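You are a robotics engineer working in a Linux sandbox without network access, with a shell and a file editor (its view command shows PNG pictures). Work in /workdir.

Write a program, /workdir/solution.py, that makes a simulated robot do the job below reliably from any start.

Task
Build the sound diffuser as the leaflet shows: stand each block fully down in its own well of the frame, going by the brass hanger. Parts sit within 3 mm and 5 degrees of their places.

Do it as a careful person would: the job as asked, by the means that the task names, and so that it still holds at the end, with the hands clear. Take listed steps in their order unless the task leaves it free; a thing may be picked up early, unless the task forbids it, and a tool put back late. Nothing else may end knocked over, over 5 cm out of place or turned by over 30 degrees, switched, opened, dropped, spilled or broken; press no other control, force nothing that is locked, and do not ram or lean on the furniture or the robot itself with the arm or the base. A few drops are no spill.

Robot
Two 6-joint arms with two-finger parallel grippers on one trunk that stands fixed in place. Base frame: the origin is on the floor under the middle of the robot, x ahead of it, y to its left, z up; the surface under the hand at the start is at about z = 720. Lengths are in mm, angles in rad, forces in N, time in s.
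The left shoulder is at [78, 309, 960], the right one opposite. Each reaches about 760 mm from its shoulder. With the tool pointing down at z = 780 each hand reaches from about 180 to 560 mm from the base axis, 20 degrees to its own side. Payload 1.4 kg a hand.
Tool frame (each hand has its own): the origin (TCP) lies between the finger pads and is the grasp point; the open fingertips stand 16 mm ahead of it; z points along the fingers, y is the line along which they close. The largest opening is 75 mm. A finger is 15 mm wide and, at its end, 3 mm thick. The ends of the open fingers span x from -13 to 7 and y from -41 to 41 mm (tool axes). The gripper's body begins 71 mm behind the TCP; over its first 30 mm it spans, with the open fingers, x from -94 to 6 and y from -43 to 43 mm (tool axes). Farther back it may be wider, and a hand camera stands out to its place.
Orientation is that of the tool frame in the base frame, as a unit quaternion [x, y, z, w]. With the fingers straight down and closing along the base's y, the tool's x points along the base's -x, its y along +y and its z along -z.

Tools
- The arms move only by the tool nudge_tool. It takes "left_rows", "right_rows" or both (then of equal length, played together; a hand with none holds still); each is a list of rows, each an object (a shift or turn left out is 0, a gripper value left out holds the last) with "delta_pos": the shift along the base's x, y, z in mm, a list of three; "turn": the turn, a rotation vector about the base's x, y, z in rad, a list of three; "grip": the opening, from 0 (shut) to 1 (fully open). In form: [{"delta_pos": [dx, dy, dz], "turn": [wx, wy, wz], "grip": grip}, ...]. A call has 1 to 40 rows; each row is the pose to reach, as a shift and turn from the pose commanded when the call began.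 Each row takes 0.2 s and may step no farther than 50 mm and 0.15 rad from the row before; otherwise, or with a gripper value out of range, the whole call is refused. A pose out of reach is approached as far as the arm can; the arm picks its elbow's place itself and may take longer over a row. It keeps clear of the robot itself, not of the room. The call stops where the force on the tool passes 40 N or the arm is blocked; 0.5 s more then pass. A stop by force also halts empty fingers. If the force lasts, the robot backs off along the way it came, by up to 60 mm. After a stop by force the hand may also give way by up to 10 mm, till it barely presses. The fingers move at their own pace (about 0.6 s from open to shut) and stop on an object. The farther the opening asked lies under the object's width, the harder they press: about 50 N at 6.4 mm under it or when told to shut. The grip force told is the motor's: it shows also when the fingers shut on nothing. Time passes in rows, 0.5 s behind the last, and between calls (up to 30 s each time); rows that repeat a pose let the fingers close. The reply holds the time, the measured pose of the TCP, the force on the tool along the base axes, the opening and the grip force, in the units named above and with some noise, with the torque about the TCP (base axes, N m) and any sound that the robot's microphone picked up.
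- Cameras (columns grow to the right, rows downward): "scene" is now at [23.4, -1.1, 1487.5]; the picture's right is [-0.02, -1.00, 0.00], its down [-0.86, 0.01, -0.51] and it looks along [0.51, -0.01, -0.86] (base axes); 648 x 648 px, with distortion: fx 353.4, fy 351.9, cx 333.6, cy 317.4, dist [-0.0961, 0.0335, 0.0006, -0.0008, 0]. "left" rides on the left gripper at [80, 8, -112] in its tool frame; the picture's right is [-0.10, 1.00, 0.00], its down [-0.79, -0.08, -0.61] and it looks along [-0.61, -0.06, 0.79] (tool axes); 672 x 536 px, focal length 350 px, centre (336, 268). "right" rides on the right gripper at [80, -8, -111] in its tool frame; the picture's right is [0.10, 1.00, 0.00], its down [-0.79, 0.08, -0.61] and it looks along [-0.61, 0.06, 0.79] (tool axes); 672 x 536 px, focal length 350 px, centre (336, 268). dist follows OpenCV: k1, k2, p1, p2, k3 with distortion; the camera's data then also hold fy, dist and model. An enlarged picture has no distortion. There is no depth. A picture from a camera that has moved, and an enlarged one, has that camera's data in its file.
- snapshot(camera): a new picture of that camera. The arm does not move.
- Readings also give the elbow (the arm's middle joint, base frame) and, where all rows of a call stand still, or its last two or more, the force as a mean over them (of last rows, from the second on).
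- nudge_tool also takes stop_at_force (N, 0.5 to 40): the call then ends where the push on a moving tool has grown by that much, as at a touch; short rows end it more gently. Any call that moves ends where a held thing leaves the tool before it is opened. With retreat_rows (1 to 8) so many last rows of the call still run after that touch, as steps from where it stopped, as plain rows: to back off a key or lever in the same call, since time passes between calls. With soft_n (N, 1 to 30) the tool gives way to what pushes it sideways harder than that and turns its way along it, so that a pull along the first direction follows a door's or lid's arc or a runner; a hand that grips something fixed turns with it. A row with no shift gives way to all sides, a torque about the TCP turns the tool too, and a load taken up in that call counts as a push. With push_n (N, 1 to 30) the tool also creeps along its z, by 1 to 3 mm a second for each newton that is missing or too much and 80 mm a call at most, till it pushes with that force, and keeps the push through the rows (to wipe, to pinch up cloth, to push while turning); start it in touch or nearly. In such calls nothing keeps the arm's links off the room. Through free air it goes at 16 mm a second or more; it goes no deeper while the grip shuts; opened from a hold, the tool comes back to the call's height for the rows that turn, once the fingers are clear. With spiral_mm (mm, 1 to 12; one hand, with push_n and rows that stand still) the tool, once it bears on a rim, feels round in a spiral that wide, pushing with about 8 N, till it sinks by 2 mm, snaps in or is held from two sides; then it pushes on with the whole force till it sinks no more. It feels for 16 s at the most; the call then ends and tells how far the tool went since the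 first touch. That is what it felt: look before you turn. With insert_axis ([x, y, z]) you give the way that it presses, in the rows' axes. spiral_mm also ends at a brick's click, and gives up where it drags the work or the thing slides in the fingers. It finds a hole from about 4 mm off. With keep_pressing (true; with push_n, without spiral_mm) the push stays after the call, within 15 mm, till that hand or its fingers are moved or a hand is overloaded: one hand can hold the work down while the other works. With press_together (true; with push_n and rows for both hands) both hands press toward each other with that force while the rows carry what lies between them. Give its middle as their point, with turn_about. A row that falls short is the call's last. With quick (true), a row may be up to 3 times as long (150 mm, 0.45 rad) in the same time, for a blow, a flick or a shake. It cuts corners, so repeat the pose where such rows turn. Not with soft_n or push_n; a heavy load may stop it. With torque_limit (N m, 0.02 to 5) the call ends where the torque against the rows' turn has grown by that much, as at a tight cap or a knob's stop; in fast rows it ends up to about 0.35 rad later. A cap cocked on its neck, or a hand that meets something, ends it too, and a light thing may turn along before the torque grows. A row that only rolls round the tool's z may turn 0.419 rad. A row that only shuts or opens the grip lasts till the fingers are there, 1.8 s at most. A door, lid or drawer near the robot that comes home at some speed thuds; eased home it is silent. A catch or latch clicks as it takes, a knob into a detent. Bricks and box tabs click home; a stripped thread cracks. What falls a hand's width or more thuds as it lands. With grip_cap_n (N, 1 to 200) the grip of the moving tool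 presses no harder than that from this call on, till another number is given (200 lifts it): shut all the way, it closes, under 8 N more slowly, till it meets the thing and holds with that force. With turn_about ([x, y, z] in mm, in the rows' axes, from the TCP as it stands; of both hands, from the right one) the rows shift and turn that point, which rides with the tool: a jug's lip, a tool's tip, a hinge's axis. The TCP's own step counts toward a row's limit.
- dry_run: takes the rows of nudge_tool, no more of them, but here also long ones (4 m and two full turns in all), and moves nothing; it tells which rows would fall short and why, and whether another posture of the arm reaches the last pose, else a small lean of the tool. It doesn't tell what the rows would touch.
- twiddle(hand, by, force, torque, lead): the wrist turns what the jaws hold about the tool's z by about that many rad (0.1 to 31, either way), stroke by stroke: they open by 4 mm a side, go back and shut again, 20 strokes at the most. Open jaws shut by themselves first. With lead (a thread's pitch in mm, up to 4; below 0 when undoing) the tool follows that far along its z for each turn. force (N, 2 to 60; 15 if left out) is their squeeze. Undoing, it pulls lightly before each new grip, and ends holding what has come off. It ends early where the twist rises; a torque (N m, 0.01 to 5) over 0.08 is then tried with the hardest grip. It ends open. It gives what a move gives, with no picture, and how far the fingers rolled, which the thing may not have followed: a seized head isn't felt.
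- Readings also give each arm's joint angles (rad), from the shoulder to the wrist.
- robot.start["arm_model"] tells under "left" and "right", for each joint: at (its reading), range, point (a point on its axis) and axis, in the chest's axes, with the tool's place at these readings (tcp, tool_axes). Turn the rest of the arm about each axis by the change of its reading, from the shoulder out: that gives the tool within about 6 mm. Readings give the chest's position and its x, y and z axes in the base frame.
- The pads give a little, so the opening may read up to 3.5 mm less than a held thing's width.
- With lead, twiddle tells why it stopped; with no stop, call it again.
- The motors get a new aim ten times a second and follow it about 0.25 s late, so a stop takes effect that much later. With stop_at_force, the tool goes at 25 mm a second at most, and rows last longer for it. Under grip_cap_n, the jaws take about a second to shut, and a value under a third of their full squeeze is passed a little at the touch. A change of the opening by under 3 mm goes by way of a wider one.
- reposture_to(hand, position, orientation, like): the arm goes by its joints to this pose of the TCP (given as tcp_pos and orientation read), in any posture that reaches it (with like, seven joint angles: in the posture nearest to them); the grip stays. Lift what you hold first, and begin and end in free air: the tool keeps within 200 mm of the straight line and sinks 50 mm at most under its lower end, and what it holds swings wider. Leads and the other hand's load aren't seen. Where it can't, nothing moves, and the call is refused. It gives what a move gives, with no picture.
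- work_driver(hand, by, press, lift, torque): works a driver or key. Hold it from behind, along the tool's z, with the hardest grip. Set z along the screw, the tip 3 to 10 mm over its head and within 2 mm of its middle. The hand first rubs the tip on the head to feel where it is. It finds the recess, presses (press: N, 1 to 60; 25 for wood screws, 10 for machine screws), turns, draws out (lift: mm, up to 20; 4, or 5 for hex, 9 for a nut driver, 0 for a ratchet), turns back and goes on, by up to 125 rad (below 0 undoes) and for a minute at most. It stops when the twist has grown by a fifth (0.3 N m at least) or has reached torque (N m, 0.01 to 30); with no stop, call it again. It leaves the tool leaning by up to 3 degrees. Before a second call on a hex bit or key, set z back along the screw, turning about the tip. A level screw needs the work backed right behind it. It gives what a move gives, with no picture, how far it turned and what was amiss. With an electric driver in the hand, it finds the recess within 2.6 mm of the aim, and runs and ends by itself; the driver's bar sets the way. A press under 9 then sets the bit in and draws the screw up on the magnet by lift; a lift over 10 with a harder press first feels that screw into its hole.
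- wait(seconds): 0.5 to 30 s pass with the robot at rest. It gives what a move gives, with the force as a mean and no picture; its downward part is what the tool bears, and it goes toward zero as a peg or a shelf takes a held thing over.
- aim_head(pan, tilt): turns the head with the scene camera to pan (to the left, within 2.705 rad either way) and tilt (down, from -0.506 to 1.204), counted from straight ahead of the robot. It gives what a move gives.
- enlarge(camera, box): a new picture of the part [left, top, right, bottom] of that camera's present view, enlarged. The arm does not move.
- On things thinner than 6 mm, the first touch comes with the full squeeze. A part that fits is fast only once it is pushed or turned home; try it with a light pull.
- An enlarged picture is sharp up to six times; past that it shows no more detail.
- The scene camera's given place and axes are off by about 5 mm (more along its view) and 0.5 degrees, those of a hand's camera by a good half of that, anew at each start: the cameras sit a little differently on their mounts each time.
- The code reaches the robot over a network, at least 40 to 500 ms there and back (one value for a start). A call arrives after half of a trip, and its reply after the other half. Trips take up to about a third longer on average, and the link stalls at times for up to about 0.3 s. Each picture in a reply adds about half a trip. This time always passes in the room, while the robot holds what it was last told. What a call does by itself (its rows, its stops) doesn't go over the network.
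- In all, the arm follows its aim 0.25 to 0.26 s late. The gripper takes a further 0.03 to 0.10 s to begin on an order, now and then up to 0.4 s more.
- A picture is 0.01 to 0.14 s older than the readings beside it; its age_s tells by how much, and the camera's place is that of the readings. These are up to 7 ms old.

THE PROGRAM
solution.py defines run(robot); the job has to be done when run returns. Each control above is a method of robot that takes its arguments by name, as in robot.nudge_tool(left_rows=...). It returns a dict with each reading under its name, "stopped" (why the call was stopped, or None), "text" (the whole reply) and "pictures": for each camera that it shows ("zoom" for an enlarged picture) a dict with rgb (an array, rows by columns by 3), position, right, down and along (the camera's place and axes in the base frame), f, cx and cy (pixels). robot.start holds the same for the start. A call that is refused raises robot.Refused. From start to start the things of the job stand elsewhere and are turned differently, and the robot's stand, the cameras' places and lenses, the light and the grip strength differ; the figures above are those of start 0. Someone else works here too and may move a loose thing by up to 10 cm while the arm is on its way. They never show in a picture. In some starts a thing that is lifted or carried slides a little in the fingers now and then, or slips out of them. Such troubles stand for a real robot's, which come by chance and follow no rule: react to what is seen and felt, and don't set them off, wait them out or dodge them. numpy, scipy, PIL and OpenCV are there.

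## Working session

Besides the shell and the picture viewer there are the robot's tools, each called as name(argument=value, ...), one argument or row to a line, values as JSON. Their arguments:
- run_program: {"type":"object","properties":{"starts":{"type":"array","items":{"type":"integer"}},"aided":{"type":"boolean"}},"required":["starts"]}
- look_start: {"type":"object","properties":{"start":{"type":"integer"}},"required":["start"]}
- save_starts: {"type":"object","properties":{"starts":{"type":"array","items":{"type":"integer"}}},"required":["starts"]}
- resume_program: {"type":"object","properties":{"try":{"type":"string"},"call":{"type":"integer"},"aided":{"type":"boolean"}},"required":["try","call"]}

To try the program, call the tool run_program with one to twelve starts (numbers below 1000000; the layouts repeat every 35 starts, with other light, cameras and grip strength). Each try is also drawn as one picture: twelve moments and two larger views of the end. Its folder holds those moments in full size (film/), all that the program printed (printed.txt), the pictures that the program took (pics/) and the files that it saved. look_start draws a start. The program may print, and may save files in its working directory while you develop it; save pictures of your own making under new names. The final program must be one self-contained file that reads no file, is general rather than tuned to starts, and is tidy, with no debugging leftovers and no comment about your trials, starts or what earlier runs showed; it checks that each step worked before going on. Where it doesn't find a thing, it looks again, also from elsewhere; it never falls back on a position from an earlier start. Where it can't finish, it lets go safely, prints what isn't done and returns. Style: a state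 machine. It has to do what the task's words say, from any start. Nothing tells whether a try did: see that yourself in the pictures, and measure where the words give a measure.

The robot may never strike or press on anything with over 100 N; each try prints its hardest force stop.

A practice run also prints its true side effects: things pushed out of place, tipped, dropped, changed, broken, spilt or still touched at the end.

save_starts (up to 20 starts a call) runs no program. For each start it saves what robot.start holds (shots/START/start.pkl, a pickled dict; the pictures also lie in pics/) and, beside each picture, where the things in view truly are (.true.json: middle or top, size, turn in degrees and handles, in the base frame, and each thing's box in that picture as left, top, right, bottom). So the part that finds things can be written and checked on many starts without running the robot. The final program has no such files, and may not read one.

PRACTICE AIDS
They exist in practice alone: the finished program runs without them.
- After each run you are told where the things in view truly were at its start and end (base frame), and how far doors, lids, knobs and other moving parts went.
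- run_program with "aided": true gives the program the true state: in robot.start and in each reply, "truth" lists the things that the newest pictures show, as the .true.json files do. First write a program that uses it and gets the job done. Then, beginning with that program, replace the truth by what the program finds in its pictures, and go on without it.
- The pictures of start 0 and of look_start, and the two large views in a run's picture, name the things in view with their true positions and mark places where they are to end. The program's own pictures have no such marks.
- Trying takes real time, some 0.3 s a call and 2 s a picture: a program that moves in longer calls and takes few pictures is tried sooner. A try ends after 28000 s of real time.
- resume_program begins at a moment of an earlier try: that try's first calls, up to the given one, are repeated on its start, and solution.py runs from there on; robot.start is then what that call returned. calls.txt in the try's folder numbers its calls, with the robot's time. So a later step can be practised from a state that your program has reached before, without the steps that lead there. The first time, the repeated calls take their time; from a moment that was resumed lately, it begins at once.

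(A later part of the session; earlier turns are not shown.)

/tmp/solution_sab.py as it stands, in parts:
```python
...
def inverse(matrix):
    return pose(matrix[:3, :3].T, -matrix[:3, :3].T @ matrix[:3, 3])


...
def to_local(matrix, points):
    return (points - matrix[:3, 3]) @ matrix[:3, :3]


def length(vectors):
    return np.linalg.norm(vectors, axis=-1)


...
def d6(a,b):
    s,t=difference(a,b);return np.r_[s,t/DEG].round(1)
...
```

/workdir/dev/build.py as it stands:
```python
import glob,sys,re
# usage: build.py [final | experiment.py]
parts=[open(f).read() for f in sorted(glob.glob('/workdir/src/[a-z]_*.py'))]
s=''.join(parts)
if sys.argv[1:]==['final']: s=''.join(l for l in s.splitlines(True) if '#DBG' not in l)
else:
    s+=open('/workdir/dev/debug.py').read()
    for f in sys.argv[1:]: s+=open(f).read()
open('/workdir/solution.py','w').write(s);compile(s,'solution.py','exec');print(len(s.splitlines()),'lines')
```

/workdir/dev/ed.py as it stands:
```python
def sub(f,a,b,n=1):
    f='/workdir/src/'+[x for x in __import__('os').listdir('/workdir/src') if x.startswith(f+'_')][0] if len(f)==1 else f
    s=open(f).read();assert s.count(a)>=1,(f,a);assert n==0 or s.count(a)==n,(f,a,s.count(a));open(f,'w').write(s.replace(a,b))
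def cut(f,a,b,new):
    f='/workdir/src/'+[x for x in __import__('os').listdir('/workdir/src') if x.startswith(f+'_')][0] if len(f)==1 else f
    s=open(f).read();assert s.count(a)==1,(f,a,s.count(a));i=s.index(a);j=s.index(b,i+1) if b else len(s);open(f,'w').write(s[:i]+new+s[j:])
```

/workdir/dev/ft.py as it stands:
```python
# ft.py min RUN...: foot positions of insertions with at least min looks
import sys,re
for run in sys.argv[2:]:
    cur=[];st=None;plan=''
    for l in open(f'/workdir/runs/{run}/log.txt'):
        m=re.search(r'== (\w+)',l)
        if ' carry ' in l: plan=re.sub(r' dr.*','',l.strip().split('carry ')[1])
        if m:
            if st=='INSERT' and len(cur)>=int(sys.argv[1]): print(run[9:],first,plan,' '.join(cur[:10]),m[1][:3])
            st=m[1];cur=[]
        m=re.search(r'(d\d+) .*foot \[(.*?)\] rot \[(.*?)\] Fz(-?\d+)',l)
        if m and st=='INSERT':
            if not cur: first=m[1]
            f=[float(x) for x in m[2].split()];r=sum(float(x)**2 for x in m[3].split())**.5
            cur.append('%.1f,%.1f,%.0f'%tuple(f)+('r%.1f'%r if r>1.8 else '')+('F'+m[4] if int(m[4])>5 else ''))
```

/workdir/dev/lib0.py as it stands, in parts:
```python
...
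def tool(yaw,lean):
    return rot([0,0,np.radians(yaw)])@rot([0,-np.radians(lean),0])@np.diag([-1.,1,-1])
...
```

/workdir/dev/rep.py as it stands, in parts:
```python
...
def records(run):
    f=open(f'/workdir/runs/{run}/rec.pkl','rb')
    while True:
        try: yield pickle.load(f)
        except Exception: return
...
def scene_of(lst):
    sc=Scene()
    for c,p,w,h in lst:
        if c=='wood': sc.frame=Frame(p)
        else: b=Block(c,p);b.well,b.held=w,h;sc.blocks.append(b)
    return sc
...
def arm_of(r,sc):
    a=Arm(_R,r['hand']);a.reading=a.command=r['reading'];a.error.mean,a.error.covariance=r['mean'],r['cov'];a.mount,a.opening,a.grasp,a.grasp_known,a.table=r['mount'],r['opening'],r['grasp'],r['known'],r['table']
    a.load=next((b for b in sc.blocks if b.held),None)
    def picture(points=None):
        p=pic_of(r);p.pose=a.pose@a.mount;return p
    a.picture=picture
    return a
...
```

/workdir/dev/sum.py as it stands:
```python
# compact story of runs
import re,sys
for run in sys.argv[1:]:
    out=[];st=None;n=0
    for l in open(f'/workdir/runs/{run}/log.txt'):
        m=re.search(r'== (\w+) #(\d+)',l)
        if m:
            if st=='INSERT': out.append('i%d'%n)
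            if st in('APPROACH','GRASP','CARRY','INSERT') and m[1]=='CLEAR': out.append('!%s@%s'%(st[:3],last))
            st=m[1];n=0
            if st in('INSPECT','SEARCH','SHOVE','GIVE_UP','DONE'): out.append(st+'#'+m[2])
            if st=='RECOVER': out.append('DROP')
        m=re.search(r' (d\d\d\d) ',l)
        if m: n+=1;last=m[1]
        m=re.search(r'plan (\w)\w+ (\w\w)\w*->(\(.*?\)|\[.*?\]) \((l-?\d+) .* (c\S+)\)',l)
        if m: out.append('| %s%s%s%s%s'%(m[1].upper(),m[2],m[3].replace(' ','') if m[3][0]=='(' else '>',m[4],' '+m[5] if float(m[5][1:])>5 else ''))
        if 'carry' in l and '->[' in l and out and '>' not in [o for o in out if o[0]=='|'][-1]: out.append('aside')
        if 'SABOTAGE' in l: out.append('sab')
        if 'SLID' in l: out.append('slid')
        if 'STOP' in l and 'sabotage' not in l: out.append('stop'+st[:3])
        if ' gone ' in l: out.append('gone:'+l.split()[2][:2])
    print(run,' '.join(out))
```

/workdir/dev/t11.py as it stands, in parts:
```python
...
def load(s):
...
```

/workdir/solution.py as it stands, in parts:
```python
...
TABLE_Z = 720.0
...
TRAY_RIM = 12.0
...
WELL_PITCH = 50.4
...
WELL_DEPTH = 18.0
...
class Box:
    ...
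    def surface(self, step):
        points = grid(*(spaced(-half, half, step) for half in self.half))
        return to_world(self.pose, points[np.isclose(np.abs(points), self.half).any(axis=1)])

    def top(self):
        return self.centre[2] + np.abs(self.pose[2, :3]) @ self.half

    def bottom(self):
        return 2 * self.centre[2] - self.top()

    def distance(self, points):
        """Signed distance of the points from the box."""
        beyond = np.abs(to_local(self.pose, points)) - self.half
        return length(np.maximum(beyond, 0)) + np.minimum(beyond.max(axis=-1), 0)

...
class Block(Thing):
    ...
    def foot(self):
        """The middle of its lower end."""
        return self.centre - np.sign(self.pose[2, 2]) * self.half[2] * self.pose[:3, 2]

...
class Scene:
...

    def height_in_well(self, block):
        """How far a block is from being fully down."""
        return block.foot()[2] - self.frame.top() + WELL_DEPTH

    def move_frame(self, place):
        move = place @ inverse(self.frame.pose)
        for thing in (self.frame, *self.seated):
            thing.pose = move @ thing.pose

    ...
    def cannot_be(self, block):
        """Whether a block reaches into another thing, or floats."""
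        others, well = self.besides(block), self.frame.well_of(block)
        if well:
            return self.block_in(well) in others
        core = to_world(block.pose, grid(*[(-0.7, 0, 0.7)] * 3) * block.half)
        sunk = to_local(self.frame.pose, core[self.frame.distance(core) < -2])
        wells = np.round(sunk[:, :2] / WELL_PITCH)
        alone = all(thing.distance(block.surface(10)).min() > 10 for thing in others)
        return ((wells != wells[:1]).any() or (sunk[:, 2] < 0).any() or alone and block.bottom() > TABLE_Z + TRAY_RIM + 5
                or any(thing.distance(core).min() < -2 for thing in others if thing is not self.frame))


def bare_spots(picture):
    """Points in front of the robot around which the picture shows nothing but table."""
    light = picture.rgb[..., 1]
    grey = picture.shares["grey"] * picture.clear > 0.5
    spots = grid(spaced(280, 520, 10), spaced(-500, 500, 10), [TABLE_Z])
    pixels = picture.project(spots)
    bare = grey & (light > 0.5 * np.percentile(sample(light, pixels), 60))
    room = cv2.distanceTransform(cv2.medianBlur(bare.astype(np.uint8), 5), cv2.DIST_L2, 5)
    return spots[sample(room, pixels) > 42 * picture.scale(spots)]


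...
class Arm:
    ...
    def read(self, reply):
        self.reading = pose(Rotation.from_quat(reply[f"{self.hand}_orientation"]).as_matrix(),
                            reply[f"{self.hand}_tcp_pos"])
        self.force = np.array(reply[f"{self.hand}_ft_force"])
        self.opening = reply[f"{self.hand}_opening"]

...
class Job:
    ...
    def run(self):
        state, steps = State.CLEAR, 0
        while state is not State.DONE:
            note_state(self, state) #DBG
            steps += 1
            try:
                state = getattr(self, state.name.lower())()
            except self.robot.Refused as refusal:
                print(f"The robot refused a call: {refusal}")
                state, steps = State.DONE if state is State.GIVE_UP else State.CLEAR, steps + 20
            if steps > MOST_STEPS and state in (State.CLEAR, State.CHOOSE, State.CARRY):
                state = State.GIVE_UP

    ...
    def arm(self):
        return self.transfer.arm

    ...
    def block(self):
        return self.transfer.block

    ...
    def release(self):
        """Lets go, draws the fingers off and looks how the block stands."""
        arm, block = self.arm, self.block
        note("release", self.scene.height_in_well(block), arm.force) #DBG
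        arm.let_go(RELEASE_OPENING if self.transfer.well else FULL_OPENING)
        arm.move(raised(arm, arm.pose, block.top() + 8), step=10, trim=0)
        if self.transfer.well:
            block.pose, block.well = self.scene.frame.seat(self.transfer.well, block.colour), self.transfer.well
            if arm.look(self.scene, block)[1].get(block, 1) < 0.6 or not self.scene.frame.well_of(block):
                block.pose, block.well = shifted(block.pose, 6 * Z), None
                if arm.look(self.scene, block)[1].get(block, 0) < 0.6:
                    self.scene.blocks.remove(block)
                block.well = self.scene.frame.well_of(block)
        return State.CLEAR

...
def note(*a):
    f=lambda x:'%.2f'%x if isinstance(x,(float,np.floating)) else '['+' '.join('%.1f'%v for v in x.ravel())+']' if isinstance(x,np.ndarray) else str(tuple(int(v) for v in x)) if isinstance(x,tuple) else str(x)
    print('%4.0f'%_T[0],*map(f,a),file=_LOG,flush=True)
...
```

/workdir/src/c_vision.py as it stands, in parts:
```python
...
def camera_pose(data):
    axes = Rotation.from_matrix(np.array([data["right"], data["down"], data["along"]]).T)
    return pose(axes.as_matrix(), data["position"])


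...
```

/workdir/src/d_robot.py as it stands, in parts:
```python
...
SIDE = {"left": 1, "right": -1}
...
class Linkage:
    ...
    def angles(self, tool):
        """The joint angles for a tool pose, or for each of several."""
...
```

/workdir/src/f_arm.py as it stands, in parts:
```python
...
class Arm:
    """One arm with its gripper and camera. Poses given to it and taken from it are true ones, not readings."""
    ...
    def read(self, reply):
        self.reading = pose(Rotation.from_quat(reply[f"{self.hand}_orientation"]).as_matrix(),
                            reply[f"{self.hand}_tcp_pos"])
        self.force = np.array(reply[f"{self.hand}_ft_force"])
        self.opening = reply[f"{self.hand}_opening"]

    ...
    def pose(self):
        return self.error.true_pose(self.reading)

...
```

```bash
cd /workdir && cat > dev/c4.py <<'EOF'
exec(open('/workdir/dev/rep.py').read())
import os
D=[]
for run in sorted(x for x in os.listdir('runs') if x[:3] in sys.argv[1:]):
    offs=[];rows=[];mv=None
    for r in records(run):
        if r['kind']=='move': mv=r;continue
        if r['kind']!='look' or r['state'] not in('CARRY','INSERT'):continue
        b0=next(t for t in r['before'] if t[3]);b1=next(t for t in r['after'] if t[3])
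        xs=[x for x in r['truth'] or [] if x['name'].startswith(b0[0])]
        if not xs: continue
        x=min(xs,key=lambda x:length(x['centre']-b1[1][:3,3]))
        a=arm_of(r,scene_of(r['before']));pred=a.pose@inverse(r['tool'])@b1[1]
        offs.append(b1[1][:3,3]-x['centre']);rows.append((run,r['n'],r['state'],a.linkage.angles(r['reading']),pred[:3,3]-x['centre'],mv['force'],d6(mv['command'],mv['reading'])))
    if rows:
        o=np.median(offs,axis=0);D+=[(*w[:4],w[4]-o,*w[5:]) for w in rows]
q=np.array([d[3][2] for d in D]);e=np.array([length(d[4]) for d in D])
for lo,hi in zip([0,.6,.7,.75,.8,.85,.9,1,1.2,1.5],[.6,.7,.75,.8,.85,.9,1,1.2,1.5,3]):
    m=(q>=lo)&(q<hi)
    if m.any(): print(lo,hi,m.sum(),np.percentile(e[m],[50,90,100]))
for d in D:
    if 11<length(d[4])<60: print(*d)
EOF
python3 dev/c4.py 015 017
```

```text
0 0.6 1 [2.06 2.06 2.06]
0.6 0.7 16 [ 4.2   6.32 29.51]
0.7 0.75 38 [ 2.5   5.06 20.59]
0.75 0.8 40 [ 2.07  4.47 10.37]
0.8 0.85 68 [ 1.37  2.52 15.73]
0.85 0.9 40 [ 1.27  3.6  13.36]
0.9 1 130 [1.4  2.92 3.92]
1 1.2 391 [ 1.32  2.35 11.45]
1.2 1.5 183 [1.2  2.2  3.81]
1.5 3 157 [ 1.39  3.02 40.7 ]
015_start35 122 CARRY [0.37 0.82 0.86 1.2  1.67 0.33] [10.83  0.05  7.82] [-7.5 -3.4 -3.1] [ 1.2  2.7 -1.5 -0.3 -0.5  0.7]
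015_start36 92 CARRY [0.69 0.94 1.18 1.07 1.14 1.42] [-7.8   8.05 -2.31] [-1.  -1.2  0.9] [ 3.5 -3.   0.6 -1.3 -0.5  0.7]
015_start38 117 CARRY [ 0.82  0.35  1.81  0.56  1.57 -0.05] [-2.82  0.02 40.6 ] [-0.9  1.4 -3.1] [-0.5  6.6  0.4  0.4  0.   0.3]
015_start44 56 CARRY [0.46 1.14 0.72 0.75 1.84 0.33] [ -9.53  -1.38 -18.19] [ 7.8  3.7 -0.8] [ 3.5 -1.  -2.1  0.4 -0.  -0.1]
015_start44 59 INSERT [0.47 1.13 0.82 0.7  1.84 0.32] [ 6.4   6.89 12.61] [-2.1 -0.8  1.9] [-4.5 -0.4 -0.3 -0.2  0.9  0.7]
017_start44 35 CARRY [0.46 1.16 0.67 0.79 1.84 0.31] [-11.11  -5.17 -26.85] [ 6.8  3.7 -2. ] [ 1.   0.6 -6.6 -0.5  1.   1. ]
```

```bash
cd /workdir && grep -n -E "^ *(1[01][0-9]|9[0-9])\b" runs/017_start44/calls.txt | cut -c1-150 | sed -n 1,22p; ls runs/017_start44/pics | wc -l; sed -n 1,30p dev/debug.py | cut -c1-260
```

```text
90:90 143.3 s enlarge
91:91 143.4 s enlarge
92:92 143.5 s enlarge
93:93 146.9 s nudge_tool
94:94 151.7 s nudge_tool
95:95 151.8 s snapshot
96:96 154.8 s nudge_tool
97:97 154.9 s snapshot
98:98 158.2 s nudge_tool
99:99 159.7 s nudge_tool
100:100 160.8 s nudge_tool
101:101 160.9 s enlarge
102:102 166.2 s nudge_tool
103:103 166.3 s snapshot
104:104 171.7 s nudge_tool
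105:105 171.8 s enlarge
106:106 171.9 s enlarge
107:107 172.0 s enlarge
108:108 179.2 s nudge_tool
109:109 179.3 s snapshot
110:110 182.5 s nudge_tool
111:111 182.5 s enlarge
376


import pickle,time,zlib
np.set_printoptions(precision=2,suppress=True,linewidth=170)
def draw(pic,things,k=1):
    im=cv2.resize((pic.rgb*(0.6+0.4*pic.clear[...,None])).clip(0,255).astype('uint8'),None,fx=k,fy=k,interpolation=cv2.INTER_CUBIC)
    for t in things:
        o=in_view(pic,t,things);o=o[o.kinds!=FACE]
        if not len(o):continue
        al=1.0+np.where(o.kinds==CREASE,1.4,0.5)*pic.scale(o.points)
        off,st=find_edges(pic,t.colour,o,max(3,round(al.max())))
        for p,a,b,c in zip(pic.project(o.points),off,st,al):
            cv2.circle(im,tuple((((p+.5)*k-.5)*16).astype(int)),20,(0,255,0) if b>.12 and abs(a)<c else (255,0,255),-1,cv2.LINE_AA,4)
    return im
_N=[0];_LAST={}
def show(name,pic,things):
    f='d%03d_%s.jpg'%(_N[0],name);cv2.imwrite(f,draw(pic,things)[...,::-1],[1,88]);return f
def d6(a,b):
    s,t=difference(a,b);return np.r_[s,t/DEG].round(1)
_LOG=open('log.txt','w');_T=[0.];_REC=open('rec.pkl','wb')
def note(*a):
    f=lambda x:'%.2f'%x if isinstance(x,(float,np.floating)) else '['+' '.join('%.1f'%v for v in x.ravel())+']' if isinstance(x,np.ndarray) else str(tuple(int(v) for v in x)) if isinstance(x,tuple) else str(x)
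    print('%4.0f'%_T[0],*map(f,a),file=_LOG,flush=True)
def desc(t):
    g=t.grasp;return '%s %s->%s (l%d d%.1f x%.1f dr%s c%.1f)'%(t.arm.hand,t.block.colour,t.well or t.target[:3,3].round(),round(np.arcsin(-g[2,0])/DEG),t.block.half[2]-g[2,3],g[0,3],0 if t.push is None else t.push.round(),t.cost)
def note_state(job,state): note('==',state.name,'#%d'%_LAST.get('calls',0));_LAST['state']=state.name
def note_move(arm,reply,commands):
    _T[0]=reply['time_s']
    pickle.dump(dict(kind='move',hand=arm.hand,t=_T[0],state=_LAST.get('state'),start=arm.command,command=commands[-1],n=len(commands),reading=arm.reading,force=arm.force,opening=arm.opening,grip=reply[arm.hand+'_grasp_force'],stopped=reply['stopped']),_REC)
    if reply['stopped']: note('STOP',arm.hand,len(commands),reply['stopped'][:90],arm.force,arm.opening)
```

```bash
cd /workdir && cat > dev/c5.py <<'EOF'
exec(open('/workdir/dev/rep.py').read())
import os,json
for run in sys.argv[1:]:
    P=sorted(glob.glob(f'runs/{run}/pics/*.json'))
    print(len(P),[p.split('/')[-1] for p in P[48:62]])
    for p in P:
        if int(p.split('/')[-1][:3]) in (101,103,109,111): d=json.load(open(p));print(p,{k:d[k] for k in d if k in('position','along','age_s')})
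    for r in records(run):
        if r['kind']=='look' and r['n'] in(34,35,37,38): c=r['reading']@r['mount'];print(r['n'],c[:3,3],c[:3,2].round(3).tolist())
EOF
python3 dev/c5.py 017_start44
```

```text
188 ['111_zoom.json', '115_right.json', '117_right.json', '122_zoom.json', '124_right.json', '127_zoom.json', '128_zoom.json', '129_zoom.json', '131_right.json', '134_zoom.json', '136_zoom.json', '138_zoom.json', '140_zoom.json', '144_right.json']
runs/017_start44/pics/101_zoom.json {'position': [371.6, -121.9, 829.5], 'along': [0.9178, 0.0715, -0.3905], 'age_s': 0.109}
runs/017_start44/pics/103_zoom.json {'position': [371.3, -121.7, 820.4], 'along': [0.9182, 0.0709, -0.3899], 'age_s': 0.089}
runs/017_start44/pics/109_zoom.json {'position': [26.6, -7.4, 1491.4], 'along': [0.5551, -0.0562, -0.8299], 'age_s': 0.1}
runs/017_start44/pics/111_zoom.json {'position': [26.6, -7.4, 1491.4], 'along': [0.5551, -0.0562, -0.8299], 'age_s': 0.113}
34 [ 299.79 -331.    808.25] [0.227, 0.945, -0.234]
35 [482.79 -71.6  885.61] [0.94, 0.096, -0.329]
37 [475.85 -72.2  909.13] [0.951, 0.097, -0.293]
38 [479.04 -72.35 863.13] [0.941, 0.083, -0.328]
```

```bash
cd /workdir && cat > dev/c5.py <<'EOF'
exec(open('/workdir/dev/rep.py').read())
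import os,json
for run in sys.argv[1:]:
    P=[(p,json.load(open(p))) for p in sorted(glob.glob(f'runs/{run}/pics/*.json'))]
    P=[(p,d) for p,d in P if d['position'][2]<1400 and '/000_' not in p];i=0;D=[]
    for r in records(run):
        if r['kind']!='look': continue
        c=r['reading']@r['mount']
        if i+1<len(P) and not 'zoom' in P[i+1][0] and length(np.array(P[i][1]['position'])-P[i+1][1]['position'])<3 and r['state'] in('CALIBRATE','SEARCH','INSPECT'): i+=1
        d=P[i][1];i+=1;D.append((r['n'],r['state'],r['hand'],to_local(c,np.array(d['position'])),P[i-1][0].split('/')[-1]))
    for h in SIDE:
        E=[d for d in D if d[2]==h]
        if not E: continue
        o=np.median([d[3] for d in E],axis=0);e=np.array([length(d[3]-o) for d in E]);print(run,h,np.percentile(e,[50,90,99]),[(d[0],d[1],d[3]-o,d[4]) for d in E if length(d[3]-o)>2.5][:4])
EOF
python3 dev/c5.py 017_start44 017_start73 017_start88
```

```text
017_start44 left [0.29 0.67 0.82] []
017_start44 right [0.36 0.85 1.63] [(35, 'CARRY', array([-0.76,  1.45, -2.01]), '124_right.json')]
017_start73 left [0.78 1.56 2.24] [(134, 'INSERT', array([-0.36, -2.32, -1.15]), '409_zoom.json')]
017_start73 right [0.38 0.97 1.44] []
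017_start88 left [0.34 0.87 1.39] []
017_start88 right [0.44 0.79 1.05] []
```

```bash
cd /workdir && python3 dev/ft.py 6 $(ls runs | grep ^017) | cut -c1-420
```

```text
44 d053 right yellow->(0, -1) (l49 d21.1 x0.7 -2.5,1.2,55 -1.5,-0.2,4 2.0,0.3,3 -0.3,-1.5,3 0.6,-0.4,-8 0.9,-0.2,-17 REL
44 d065 left yellow->(-1, 1) (l36 d19.1 x0.0 -1.1,1.9,33 0.2,1.9,3 0.3,1.7,2 1.2,0.1,4 0.0,-0.5,-10 -0.1,-0.5,-17 REL
44 d077 right blue->(1, -1) (l35 d7.9 x-0.4 -7.9,-1.5,51 -1.6,1.1,55 4.1,1.7,3 -1.3,-0.7,-0 1.4,0.2,-5 0.7,-0.1,-10 REL
44 d089 left blue->(0, 0) (l45 d7.3 x1.7 -6.0,1.8,73 -1.6,0.7,69 2.1,-0.2,6 0.9,1.8,1 4.4,-1.0,8 1.0,3.1,-0 CAR
44 d113 right red->(1, 1) (l50 d20.6 x0.4 -8.9,-5.2,67r2.1 0.6,-1.2,74 2.1,0.3,4 2.3,0.6,3 0.4,-0.4,3 0.1,-0.5,-8 0.2,-0.3,-16 REL
48 d096 right red->(1, 1) (l40 d19.8 x1.2 -5.0,-2.8,71 0.6,-1.7,4 0.5,-1.6,2 3.2,0.1,5 0.1,-1.4,2 0.3,0.6,-9 0.3,0.6,-18 REL
72 d062 right blue->(1, -1) (l18 d7.1 x-0.2 -5.8,-2.4,47 2.1,0.6,10 1.8,0.5,4 -2.1,-0.5,0 1.3,0.2,4 0.5,0.2,-8 REL
73 d020 right brown->(-1, -1) (l30 d9.0 x1.7 -1.6,-0.2,12 -1.5,0.2,0 2.1,2.1,6 -0.7,0.4,3 -0.3,0.5,-7 -0.2,0.5,-12 REL
73 d050 right yellow->(1, 0) (l44 d18.0 x2.7 -1.1,-2.2,34 -0.8,-2.1,4 1.0,1.8,4 0.3,0.8,2 0.8,0.8,-8 0.8,0.9,-17 REL
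73 d068 left yellow->(0, -1) (l51 d19.8 x-9.5 -3.7,-1.0,55 0.2,-2.3,6 -1.3,-1.3,2 2.4,-2.3,5 -1.8,0.4,2 -0.1,2.1,2 2.1,1.1,4 -0.1,2.2,1 0.0,2.1,2 1.1,-0.9,4 REL
74 d083 left red->(1, 1) (l50 d19.4 x1.6 -1.7,0.3,72 -2.5,1.0,3 -0.4,1.6,2 1.5,0.5,4 -0.4,1.5,1 1.0,0.7,-2F6 CAR
77 d041 right yellow->(0, -1) (l39 d13.7 x-0.5 -2.7,1.2,56 -0.1,1.8,5 -0.5,1.6,3 -1.3,1.2,5 -1.0,0.8,-8 0.2,-0.2,-18 REL
88 d094 left red->(1, 1) (l56 d21.3 x-8.3 -4.2,1.7,71 1.4,1.3,5 1.7,1.3,3 0.5,2.1,-0 1.1,1.0,3 0.9,-0.7,-6 0.8,-0.7,-15 REL
```

```bash
cd /workdir && cat > dev/c6.py <<'EOF'
exec(open('/workdir/dev/rep.py').read())
import os,json
run=sys.argv[1];st=pickle.load(open('shots/73/start.pkl','rb'))
class R:start=st
M={h:Arm(R,h).mount for h in SIDE}
P=[(p,json.load(open(p))) for p in sorted(glob.glob(f'runs/{run}/pics/*.json'))]
P=[(p,d) for p,d in P if d['position'][2]<1400 and '/000_' not in p];i=0;D=[]
for r in records(run):
    if r['kind']=='move': mv=r
    if r['kind']!='look': continue
    if i+1<len(P) and not 'zoom' in P[i+1][0] and length(np.array(P[i][1]['position'])-P[i+1][1]['position'])<3 and r['state'] in('CALIBRATE','SEARCH','INSPECT'): i+=1
    d=P[i][1];i+=1;now=camera_pose(d)@inverse(M[r['hand']])
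    if r['state']=='INSERT' and (64<r['n']<82 or 18<r['n']<26): print(r['n'],'lag',d6(mv['command'],r['reading'])[:3],'creep',d6(r['reading'],now)[:3],d['age_s'],'learnt',d6(arm_of(r,scene_of(r['before'])).pose,r['tool'])[:3])
EOF
python3 dev/c6.py 017_start73; grep -n -A3 "^20[0-4] " runs/017_start73/calls.txt | head -8
```

```text
20 lag [-1.4 -0.9 -1. ] creep [-0.6  0.2  0.4] 0.037 learnt [0.2 0.5 1. ]
21 lag [-1.9  0.6 -2.2] creep [0.1 0.5 0.3] 0.021 learnt [ 0.4 -0.3 -0.5]
22 lag [2.3 2.3 2.8] creep [-0.8 -0.1 -0.1] 0.045 learnt [-0.2 -0.1  0.1]
23 lag [-1.4 -0.3 -1.5] creep [0.1 0.7 1.1] 0.042 learnt [0.5 0.4 1.2]
24 lag [0.8 0.3 2.1] creep [-0.6  0.1 -0. ] 0.042 learnt [-0.5  0.1 -0.5]
25 lag [ 0.5 -0.5  1.5] creep [-0.8 -0.1  0.2] 0.041 learnt [-0.5  0.5 -0.2]
65 lag [-0.2  0.4  2.4] creep [ 2.1 -1.4  0.4] 0.033 learnt [-0.5 -1.   0.1]
66 lag [-0.4 -3.1  5.5] creep [ 1.8 -0.9  0.1] 0.05 learnt [0.8 0.7 0.8]
68 lag [-4.2 -0.9  0.9] creep [ 2.  -0.8  0.2] 0.033 learnt [0.4 0.  0.4]
69 lag [ 1.2 -0.7  2.7] creep [ 1.6 -1.2  0.4] 0.044 learnt [-0.6 -1.   0.3]
70 lag [-0.3 -0.3 -0.9] creep [ 2.  -1.   0.2] 0.041 learnt [-0.5 -0.5 -0.2]
71 lag [ 2.1 -2.   1.6] creep [ 2.1 -1.  -0. ] 0.019 learnt [ 0.  -0.1  0.1]
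72 lag [-1.4  0.3 -1.1] creep [ 1.8 -0.8  0.2] 0.043 learnt [-0.1  0.  -0.1]
73 lag [-0.   1.8 -1. ] creep [ 1.8 -0.8  0.2] 0.044 learnt [-0.  0.  0.]
74 lag [1.5 0.2 1.2] creep [ 1.6 -0.8 -0.1] 0.045 learnt [0.2 0.3 0. ]
75 lag [-0.9  1.1 -1.5] creep [ 1.7 -1.1  0.3] 0.042 learnt [ 0.3  0.4 -0.1]
76 lag [-0.8  0.9 -1.2] creep [ 1.9 -1.   0.1] 0.023 learnt [ 0.2  0.5 -0.4]
77 lag [ 1.2 -0.1  1. ] creep [ 1.6 -0.9  0.2] 0.045 learnt [-0.  -0.3  0.5]
78 lag [ 1.4 -1.1  1.2] creep [ 1.8 -1.   0.2] 0.03 learnt [-0.4 -0.3  0. ]
79 lag [ 1.2 -0.2  0.2] creep [ 2.1 -1.   0.3] 0.026 learnt [-0.7 -0.7  0.2]
200:200 345.3 s enlarge
201:201 347.9 s nudge_tool
202:202 348.2 s enlarge
203:203 350.5 s nudge_tool
204:204 350.8 s enlarge
205-205 352.6 s nudge_tool
206-206 352.8 s enlarge
207-207 354.6 s nudge_tool
```

```bash
cd /workdir && python3 - <<'EOF'
exec(open('dev/ed.py').read())
cut('e','    def height_in_well(self, block):','    def move_frame(','')
sub('z','note("release", self.scene.height_in_well(block), arm.force)','note("release", block.foot()[2] - self.scene.frame.top() + WELL_DEPTH, arm.force)')
sub('z','''            except self.robot.Refused as refusal:
                print(f"The robot refused a call: {refusal}")
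''','''            except (self.robot.Refused, ValueError, cv2.error) as trouble:
                print(f"The step {state.name} failed: {trouble}")
''')
EOF
grep -n height_in_well -r src dev/*.py | cut -c1-120; python3 dev/build.py final; awk 'length>120{print FILENAME": "FNR": "$0}' solution.py
cat > dev/unused.py <<'EOF'
import ast,re,collections
s=open('/workdir/solution.py').read();t=ast.parse(s);w=collections.Counter(re.findall(r'\w+',s))
for n in ast.walk(t):
    if isinstance(n,(ast.FunctionDef,ast.ClassDef)) and w[n.name]<2 and not w[n.name.upper()] and n.name[:2]!='__': print('def',n.name)
    if isinstance(n,ast.FunctionDef):
        st={x.id for x in ast.walk(n) if isinstance(x,ast.Name) and isinstance(x.ctx,ast.Store)}|{a.arg for a in n.args.args};ld={x.id for x in ast.walk(n) if isinstance(x,ast.Name) and isinstance(x.ctx,ast.Load)}
        if st-ld-{'_','self'}: print('local',n.name,st-ld-{'_','self'})
at=collections.Counter(x.attr for x in ast.walk(t) if isinstance(x,ast.Attribute) and isinstance(x.ctx,ast.Load))
print({x.attr for x in ast.walk(t) if isinstance(x,ast.Attribute) and isinstance(x.ctx,ast.Store) and not at[x.attr]})
print([k for k in w if k.isupper() and w[k]<2 and len(k)>2])
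EOF
python3 dev/unused.py
```

```text
2101 lines
solution.py: 730:         axes = [-self.side * Z, across, across, across, self.side * np.cross(wrist_link, across), -self.side * tool[:3, 2]]
solution.py: 1030:         return ((wells != wells[:1]).any() or (sunk[:, 2] < 0).any() or alone and block.bottom() > TABLE_Z + TRAY_RIM + 5
solution.py: 1665:     gaps = {block: min(box.distance(block.surface(10)).min() for box in needed if box is not block) for block in movable}
{'force'}
['INTER_LINEAR', 'BORDER_CONSTANT', 'MORPH_ELLIPSE', 'MORPH_OPEN', 'RETR_EXTERNAL', 'CHAIN_APPROX_NONE', 'DIST_WELSCH', 'DIST_L2']
```

```bash
cd /workdir && python3 - <<'EOF'
exec(open('dev/ed.py').read())
sub('f','''        self.force = np.array(reply[f"{self.hand}_ft_force"])
''','''        self.force = np.array(reply[f"{self.hand}_ft_force"]) #DBG
''')
sub('d','''        axes = [-self.side * Z, across, across, across, self.side * np.cross(wrist_link, across), -self.side * tool[:3, 2]]
''','''        axes = [-self.side * Z, *[across] * 3, self.side * np.cross(wrist_link, across), -self.side * tool[:3, 2]]
''')
cut('e','        sunk = to_local(self.frame.pose, core','\n\ndef bare_spots','''        sunk = to_local(self.frame.pose, core[self.frame.distance(core) < -2])
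        wells = np.round(sunk[:, :2] / WELL_PITCH)
        in_wood = (wells != wells[:1]).any() or (sunk[:, 2] < 0).any()
        in_block = any(thing.distance(core).min() < -2 for thing in others if thing is not self.frame)
        alone = all(thing.distance(block.surface(10)).min() > 10 for thing in others)
        return in_wood or in_block or alone and block.bottom() > TABLE_Z + TRAY_RIM + 5
''')
sub('g','''    gaps = {block: min(box.distance(block.surface(10)).min() for box in needed if box is not block) for block in movable}
''','''    gaps = {block: min(box.distance(block.surface(10)).min() for box in needed if box is not block)
            for block in movable}
''')
EOF
python3 dev/build.py; grep -n -A8 "in_wood =" solution.py
```

```text
2189 lines
1031:        in_wood = (wells != wells[:1]).any() or (sunk[:, 2] < 0).any()
1032-        in_block = any(thing.distance(core).min() < -2 for thing in others if thing is not self.frame)
1033-        alone = all(thing.distance(block.surface(10)).min() > 10 for thing in others)
1034-        return in_wood or in_block or alone and block.bottom() > TABLE_Z + TRAY_RIM + 5
1035-
1036-
1037-def bare_spots(picture):
1038-    """Points in front of the robot around which the picture shows nothing but table."""
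1039-    light = picture.rgb[..., 1]
```

run_program(
  starts=[262,116,109,253,114,147,263,191],
  aided=true,
)

```text
start 262: the program ran to its end; ended at 410 s after 281 calls; force stops 0; side effects: none; picture: runs/023_start262/film.png
truly, at the start (base frame, mm): diffuser frame middle [605.0, -111.0, 738.0], turned 90.0 degrees; red diffuser block middle [618.0, 58.0, 775.0], turned -154.0 degrees; yellow diffuser block middle [393.0, 128.0, 750.0], turned -40.0 degrees; blue diffuser block middle [566.0, 134.0, 765.0], turned -90.0 degrees; brown diffuser block middle [431.0, -124.0, 740.0], turned -6.0 degrees; blue diffuser block middle [544.0, -419.0, 760.0], turned 1.0 degrees; yellow diffuser block middle [406.0, -268.0, 750.0], turned 105.0 degrees; yellow diffuser block middle [524.0, 65.0, 755.0], turned -119.0 degrees; red diffuser block middle [550.0, -342.0, 775.0], turned -85.0 degrees; brown diffuser block middle [480.0, -409.0, 740.0], turned -80.0 degrees; orange t-shirt middle [698.0, 372.0, 755.0], its own corners (two of the hem, then the upper outer ends) [[703.0, 452.0, 722.0], [721.0, 377.0, 721.0], [600.0, 355.0, 721.0], [771.0, 432.0, 723.0]], the middle of its top edge [646.0, 280.0, 722.0], 17% lying open
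truly, at the end (base frame, mm): diffuser frame middle [605.0, -111.0, 738.0], turned 90.0 degrees; red diffuser block middle [540.0, -161.0, 788.0], turned 180.0 degrees; yellow diffuser block middle [641.0, -162.0, 768.0], turned -91.0 degrees; blue diffuser block middle [541.0, -60.0, 778.0], turned -90.0 degrees; brown diffuser block middle [591.0, -161.0, 758.0], turned 0.0 degrees; blue diffuser block middle [591.0, -111.0, 778.0], turned 90.0 degrees; yellow diffuser block middle [591.0, -61.0, 768.0], turned 90.0 degrees; yellow diffuser block middle [541.0, -111.0, 768.0], turned 179.0 degrees; red diffuser block middle [641.0, -112.0, 788.0], turned -90.0 degrees; brown diffuser block middle [641.0, -62.0, 758.0], turned -90.0 degrees; square block tray middle [530.0, -304.0, 726.0], turned -90.0 degrees; orange t-shirt middle [698.0, 372.0, 755.0], its own corners (two of the hem, then the upper outer ends) [[703.0, 452.0, 722.0], [721.0, 377.0, 721.0], [600.0, 355.0, 721.0], [771.0, 432.0, 723.0]], the middle of its top edge [646.0, 280.0, 722.0], 17% lying open

start 116: the program ran to its end; ended at 486 s after 303 calls; force stops 0; side effects: none; picture: runs/023_start116/film.png
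truly, at the start (base frame, mm): diffuser frame middle [494.0, -65.0, 738.0], turned -96.0 degrees; red diffuser block middle [598.0, 187.0, 775.0], turned 76.0 degrees; yellow diffuser block middle [341.0, 158.0, 750.0], turned -158.0 degrees; blue diffuser block middle [516.0, 184.0, 765.0], turned -90.0 degrees; brown diffuser block middle [439.0, 108.0, 745.0], turned -90.0 degrees; blue diffuser block middle [562.0, -408.0, 760.0], turned 117.0 degrees; yellow diffuser block middle [442.0, -216.0, 755.0], turned -90.0 degrees; yellow diffuser block middle [516.0, 108.0, 755.0], turned -90.0 degrees; red diffuser block middle [510.0, -229.0, 775.0], turned -7.0 degrees; brown diffuser block middle [340.0, -294.0, 740.0], turned -103.0 degrees; orange t-shirt middle [648.0, 422.0, 755.0], its own corners (two of the hem, then the upper outer ends) [[653.0, 502.0, 722.0], [671.0, 427.0, 721.0], [550.0, 405.0, 721.0], [721.0, 482.0, 723.0]], the middle of its top edge [596.0, 330.0, 722.0], 17% lying open; square block tray middle [480.0, -254.0, 726.0], turned -90.0 degrees; long block tray middle [516.0, 146.0, 726.0], turned -90.0 degrees
truly, at the end (base frame, mm): diffuser frame middle [494.0, -65.0, 738.0], turned -96.0 degrees; red diffuser block middle [458.0, -62.0, 788.0], turned 84.0 degrees; yellow diffuser block middle [557.0, -72.0, 768.0], turned 174.0 degrees; blue diffuser block middle [507.0, -66.0, 778.0], turned -96.0 degrees; brown diffuser block middle [513.0, -17.0, 758.0], turned -96.0 degrees; blue diffuser block middle [552.0, -122.0, 778.0], turned 84.0 degrees; yellow diffuser block middle [502.0, -117.0, 768.0], turned -6.0 degrees; yellow diffuser block middle [464.0, -11.0, 768.0], turned -6.0 degrees; red diffuser block middle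 [564.0, -23.0, 788.0], turned -6.0 degrees; brown diffuser block middle [452.0, -111.0, 758.0], turned -96.0 degrees; orange t-shirt middle [648.0, 422.0, 755.0], its own corners (two of the hem, then the upper outer ends) [[653.0, 502.0, 722.0], [671.0, 427.0, 721.0], [550.0, 405.0, 721.0], [721.0, 482.0, 723.0]], the middle of its top edge [596.0, 330.0, 722.0], 17% lying open; square block tray middle [480.0, -254.0, 726.0], turned -90.0 degrees

start 109: the program ran to its end; ended at 591 s after 299 calls; force stops 0; side effects: none; picture: runs/023_start109/film.png
truly, at the start (base frame, mm): diffuser frame middle [568.0, -37.0, 738.0], turned -86.0 degrees; red diffuser block middle [642.0, 164.0, 775.0], turned -88.0 degrees; yellow diffuser block middle [398.0, 192.0, 750.0], turned 96.0 degrees; blue diffuser block middle [554.0, 201.0, 765.0], turned -65.0 degrees; brown diffuser block middle [489.0, 121.0, 745.0], turned -88.0 degrees; blue diffuser block middle [605.0, -447.0, 760.0], turned 113.0 degrees; yellow diffuser block middle [492.0, -216.0, 755.0], turned -90.0 degrees; yellow diffuser block middle [554.0, 121.0, 755.0], turned 177.0 degrees; red diffuser block middle [568.0, -216.0, 775.0], turned -90.0 degrees; brown diffuser block middle [349.0, -287.0, 740.0], turned -43.0 degrees; square block tray middle [530.0, -254.0, 726.0], turned -90.0 degrees; orange t-shirt middle [698.0, 422.0, 755.0], its own corners (two of the hem, then the upper outer ends) [[703.0, 502.0, 722.0], [721.0, 427.0, 721.0], [600.0, 405.0, 721.0], [771.0, 482.0, 723.0]], the middle of its top edge [646.0, 330.0, 722.0], 17% lying open
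truly, at the end (base frame, mm): diffuser frame middle [568.0, -37.0, 738.0], turned -86.0 degrees; red diffuser block middle [629.0, 17.0, 788.0], turned -86.0 degrees; yellow diffuser block middle [586.0, -86.0, 768.0], turned 4.0 degrees; blue diffuser block middle [582.0, -37.0, 778.0], turned -176.0 degrees; brown diffuser block middle [579.0, 14.0, 758.0], turned -86.0 degrees; blue diffuser block middle [636.0, -83.0, 778.0], turned 94.0 degrees; yellow diffuser block middle [632.0, -33.0, 768.0], turned -86.0 degrees; yellow diffuser block middle [529.0, 10.0, 768.0], turned -176.0 degrees; red diffuser block middle [532.0, -40.0, 788.0], turned -86.0 degrees; brown diffuser block middle [536.0, -90.0, 758.0], turned 4.0 degrees; orange t-shirt middle [698.0, 422.0, 755.0], its own corners (two of the hem, then the upper outer ends) [[703.0, 502.0, 722.0], [721.0, 427.0, 721.0], [600.0, 405.0, 721.0], [771.0, 482.0, 723.0]], the middle of its top edge [646.0, 330.0, 722.0], 17% lying open

start 253: the program ran to its end; ended at 549 s after 356 calls; force stops 0; side effects: none; picture: runs/023_start253/film.png
truly, at the start (base frame, mm): diffuser frame middle [541.0, -94.0, 738.0], turned -178.0 degrees; red diffuser block middle [593.0, 96.0, 775.0], turned -90.0 degrees; yellow diffuser block middle [439.0, 134.0, 755.0], turned -90.0 degrees; blue diffuser block middle [516.0, 134.0, 765.0], turned -90.0 degrees; brown diffuser block middle [340.0, 66.0, 740.0], turned 116.0 degrees; blue diffuser block middle [545.0, -348.0, 765.0], turned 0.0 degrees; yellow diffuser block middle [332.0, -221.0, 750.0], turned 155.0 degrees; yellow diffuser block middle [516.0, 58.0, 755.0], turned -90.0 degrees; red diffuser block middle [477.0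, -274.0, 775.0], turned 152.0 degrees; brown diffuser block middle [359.0, -407.0, 740.0], turned 96.0 degrees; square block tray middle [494.0, -308.0, 726.0], turned -85.0 degrees; orange t-shirt middle [648.0, 372.0, 755.0], its own corners (two of the hem, then the upper outer ends) [[653.0, 452.0, 722.0], [671.0, 377.0, 721.0], [550.0, 355.0, 721.0], [721.0, 432.0, 723.0]], the middle of its top edge [596.0, 280.0, 722.0], 17% lying open; long block tray middle [516.0, 96.0, 726.0], turned -90.0 degrees; diffuser leaflet middle [762.0, -113.0, 853.0], turned -88.0 degrees
truly, at the end (base frame, mm): diffuser frame middle [541.0, -94.0, 738.0], turned -178.0 degrees; red diffuser block middle [540.0, -58.0, 788.0], turned -178.0 degrees; yellow diffuser block middle [545.0, -158.0, 768.0], turned -87.0 degrees; blue diffuser block middle [494.0, -160.0, 778.0], turned -177.0 degrees; brown diffuser block middle [592.0, -106.0, 758.0], turned 92.0 degrees; blue diffuser block middle [543.0, -108.0, 778.0], turned 2.0 degrees; yellow diffuser block middle [591.0, -56.0, 768.0], turned 93.0 degrees; yellow diffuser block middle [492.0, -110.0, 768.0], turned -88.0 degrees; red diffuser block middle [595.0, -157.0, 788.0], turned -178.0 degrees; brown diffuser block middle [490.0, -60.0, 758.0], turned 92.0 degrees; square block tray middle [494.0, -308.0, 726.0], turned -85.0 degrees; orange t-shirt middle [648.0, 372.0, 755.0], its own corners (two of the hem, then the upper outer ends) [[653.0, 452.0, 722.0], [671.0, 377.0, 721.0], [550.0, 355.0, 721.0], [721.0, 432.0, 723.0]], the middle of its top edge [596.0, 280.0, 722.0], 17% lying open

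start 114: the program ran to its end; ended at 510 s after 346 calls; force stops 0; side effects: none; picture: runs/023_start114/film.png
truly, at the start (base frame, mm): diffuser frame middle [537.0, -53.0, 738.0], turned -90.0 degrees; red diffuser block middle [579.0, 109.0, 775.0], turned 81.0 degrees; yellow diffuser block middle [385.0, 266.0, 750.0], turned 155.0 degrees; blue diffuser block middle [542.0, 299.0, 760.0], turned 154.0 degrees; brown diffuser block middle [435.0, 146.0, 745.0], turned 175.0 degrees; blue diffuser block middle [518.0, -292.0, 765.0], turned -90.0 degrees; yellow diffuser block middle [327.0, -207.0, 750.0], turned -20.0 degrees; yellow diffuser block middle [516.0, 108.0, 755.0], turned -90.0 degrees; red diffuser block middle [487.0, -220.0, 775.0], turned -178.0 degrees; brown diffuser block middle [448.0, -286.0, 745.0], turned -105.0 degrees; square block tray middle [480.0, -254.0, 726.0], turned -90.0 degrees; long block tray middle [516.0, 146.0, 726.0], turned -90.0 degrees; white patch plug middle [716.0, -334.0, 732.0], turned -90.0 degrees
truly, at the end (base frame, mm): diffuser frame middle [537.0, -53.0, 738.0], turned -90.0 degrees; red diffuser block middle [501.0, -53.0, 788.0], turned 89.0 degrees; yellow diffuser block middle [550.0, -104.0, 768.0], turned 89.0 degrees; blue diffuser block middle [551.0, -54.0, 778.0], turned 179.0 degrees; brown diffuser block middle [550.0, -3.0, 758.0], turned 180.0 degrees; blue diffuser block middle [601.0, -104.0, 778.0], turned -180.0 degrees; yellow diffuser block middle [601.0, -54.0, 768.0], turned -91.0 degrees; yellow diffuser block middle [500.0, -3.0, 768.0], turned -90.0 degrees; red diffuser block middle [602.0, -4.0, 788.0], turned -180.0 degrees; brown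 diffuser block middle [501.0, -104.0, 758.0], turned 180.0 degrees; orange t-shirt middle [648.0, 422.0, 755.0], its own corners (two of the hem, then the upper outer ends) [[653.0, 502.0, 722.0], [671.0, 427.0, 721.0], [550.0, 405.0, 721.0], [721.0, 482.0, 723.0]], the middle of its top edge [596.0, 330.0, 722.0], 17% lying open; square block tray middle [480.0, -254.0, 726.0], turned -90.0 degrees

start 147: the program ran to its end; ended at 500 s after 301 calls; force stops 0; side effects: none; picture: runs/023_start147/film.png
truly, at the start (base frame, mm): diffuser frame middle [531.0, -113.0, 738.0], turned -85.0 degrees; red diffuser block middle [593.0, 96.0, 775.0], turned -90.0 degrees; yellow diffuser block middle [469.0, 228.0, 750.0], turned -171.0 degrees; blue diffuser block middle [516.0, 134.0, 765.0], turned -90.0 degrees; brown diffuser block middle [362.0, 96.0, 740.0], turned 91.0 degrees; blue diffuser block middle [519.0, -347.0, 765.0], turned -92.0 degrees; yellow diffuser block middle [332.0, -242.0, 750.0], turned -88.0 degrees; yellow diffuser block middle [516.0, 58.0, 755.0], turned -90.0 degrees; red diffuser block middle [522.0, -271.0, 775.0], turned -92.0 degrees; brown diffuser block middle [452.0, -311.0, 745.0], turned 161.0 degrees; square block tray middle [482.0, -308.0, 726.0], turned -92.0 degrees; orange t-shirt middle [648.0, 372.0, 755.0], its own corners (two of the hem, then the upper outer ends) [[653.0, 452.0, 722.0], [671.0, 377.0, 721.0], [550.0, 355.0, 721.0], [721.0, 432.0, 723.0]], the middle of its top edge [596.0, 280.0, 722.0], 17% lying open
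truly, at the end (base frame, mm): diffuser frame middle [531.0, -113.0, 738.0], turned -85.0 degrees; red diffuser block middle [495.0, -116.0, 788.0], turned -175.0 degrees; yellow diffuser block middle [491.0, -66.0, 768.0], turned -175.0 degrees; blue diffuser block middle [546.0, -112.0, 778.0], turned -176.0 degrees; brown diffuser block middle [541.0, -62.0, 758.0], turned 5.0 degrees; blue diffuser block middle [599.0, -158.0, 778.0], turned 5.0 degrees; yellow diffuser block middle [595.0, -108.0, 768.0], turned -175.0 degrees; yellow diffuser block middle [550.0, -163.0, 768.0], turned -85.0 degrees; red diffuser block middle [591.0, -58.0, 788.0], turned -85.0 degrees; brown diffuser block middle [499.0, -166.0, 758.0], turned -175.0 degrees; square block tray middle [482.0, -308.0, 726.0], turned -92.0 degrees; orange t-shirt middle [648.0, 372.0, 755.0], its own corners (two of the hem, then the upper outer ends) [[653.0, 452.0, 722.0], [671.0, 377.0, 721.0], [550.0, 355.0, 721.0], [721.0, 432.0, 723.0]], the middle of its top edge [596.0, 280.0, 722.0], 17% lying open

start 263: the program ran to its end; ended at 469 s after 290 calls; force stops 0; side effects: none; picture: runs/023_start263/film.png
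truly, at the start (base frame, mm): diffuser frame middle [588.0, -35.0, 738.0], turned -89.0 degrees; red diffuser block middle [643.0, 146.0, 775.0], turned -90.0 degrees; yellow diffuser block middle [374.0, 238.0, 750.0], turned 151.0 degrees; blue diffuser block middle [566.0, 184.0, 765.0], turned -90.0 degrees; brown diffuser block middle [406.0, 151.0, 740.0], turned -159.0 degrees; blue diffuser block middle [568.0, -292.0, 765.0], turned -90.0 degrees; yellow diffuser block middle [402.0, -232.0, 750.0], turned -151.0 degrees; yellow diffuser block middle [566.0, 108.0, 755.0], turned -90.0 degrees; red diffuser block middle [524.0, -225.0, 775.0], turned -168.0 degrees; brown diffuser block middle [492.0, -292.0, 745.0], turned -90.0 degrees; square block tray middle [530.0, -254.0, 726.0], turned -90.0 degrees; orange t-shirt middle [698.0, 422.0, 755.0], its own corners (two of the hem, then the upper outer ends) [[703.0, 502.0, 722.0], [721.0, 427.0, 721.0], [600.0, 405.0, 721.0], [771.0, 482.0, 723.0]], the middle of its top edge [646.0, 330.0, 722.0], 17% lying open
truly, at the end (base frame, mm): diffuser frame middle [588.0, -35.0, 738.0], turned -89.0 degrees; red diffuser block middle [652.0, 17.0, 788.0], turned -89.0 degrees; yellow diffuser block middle [653.0, -34.0, 768.0], turned 91.0 degrees; blue diffuser block middle [602.0, -34.0, 778.0], turned -89.0 degrees; brown diffuser block middle [601.0, 16.0, 758.0], turned -179.0 degrees; blue diffuser block middle [653.0, -84.0, 778.0], turned -89.0 degrees; yellow diffuser block middle [603.0, -84.0, 768.0], turned -179.0 degrees; yellow diffuser block middle [551.0, 16.0, 768.0], turned -89.0 degrees; red diffuser block middle [552.0, -35.0, 788.0], turned -179.0 degrees; brown diffuser block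 middle [553.0, -85.0, 758.0], turned -179.0 degrees; orange t-shirt middle [698.0, 422.0, 755.0], its own corners (two of the hem, then the upper outer ends) [[703.0, 502.0, 722.0], [721.0, 427.0, 721.0], [600.0, 405.0, 721.0], [771.0, 482.0, 723.0]], the middle of its top edge [646.0, 330.0, 722.0], 17% lying open

start 191: the program ran to its end; ended at 663 s after 361 calls; force stops 0; side effects: none; picture: runs/023_start191/film.png
truly, at the start (base frame, mm): diffuser frame middle [559.0, -89.0, 738.0], turned -91.0 degrees; red diffuser block middle [653.0, 115.0, 775.0], turned -85.0 degrees; yellow diffuser block middle [405.0, 160.0, 750.0], turned -11.0 degrees; blue diffuser block middle [573.0, 147.0, 765.0], turned -85.0 degrees; brown diffuser block middle [395.0, 51.0, 740.0], turned -177.0 degrees; blue diffuser block middle [548.0, -424.0, 760.0], turned 84.0 degrees; yellow diffuser block middle [384.0, -230.0, 750.0], turned 81.0 degrees; yellow diffuser block middle [579.0, 71.0, 755.0], turned -85.0 degrees; red diffuser block middle [550.0, -315.0, 775.0], turned -53.0 degrees; brown diffuser block middle [376.0, -367.0, 740.0], turned 146.0 degrees; long block tray middle [576.0, 109.0, 726.0], turned -85.0 degrees; square block tray middle [539.0, -302.0, 726.0], turned -91.0 degrees
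truly, at the end (base frame, mm): diffuser frame middle [559.0, -89.0, 738.0], turned -91.0 degrees; red diffuser block middle [522.0, -89.0, 788.0], turned -92.0 degrees; yellow diffuser block middle [572.0, -140.0, 768.0], turned -91.0 degrees; blue diffuser block middle [573.0, -90.0, 778.0], turned 179.0 degrees; brown diffuser block middle [573.0, -40.0, 758.0], turned 179.0 degrees; blue diffuser block middle [621.0, -141.0, 778.0], turned 89.0 degrees; yellow diffuser block middle [623.0, -90.0, 768.0], turned 89.0 degrees; yellow diffuser block middle [524.0, -38.0, 768.0], turned -91.0 degrees; red diffuser block middle [623.0, -41.0, 788.0], turned -91.0 degrees; brown diffuser block middle [522.0, -139.0, 758.0], turned 89.0 degrees; square block tray middle [539.0, -302.0, 726.0], turned -91.0 degrees; orange t-shirt middle [698.0, 372.0, 755.0], its own corners (two of the hem, then the upper outer ends) [[703.0, 452.0, 722.0], [721.0, 377.0, 721.0], [600.0, 355.0, 721.0], [771.0, 432.0, 723.0]], the middle of its top edge [646.0, 280.0, 722.0], 17% lying open
```

```bash
cd /workdir; python3 dev/sum.py $(ls runs | grep ^018); cat runs/018*/printed.txt | head
```

```text
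cat: 'runs/018*/printed.txt': No such file or directory
```

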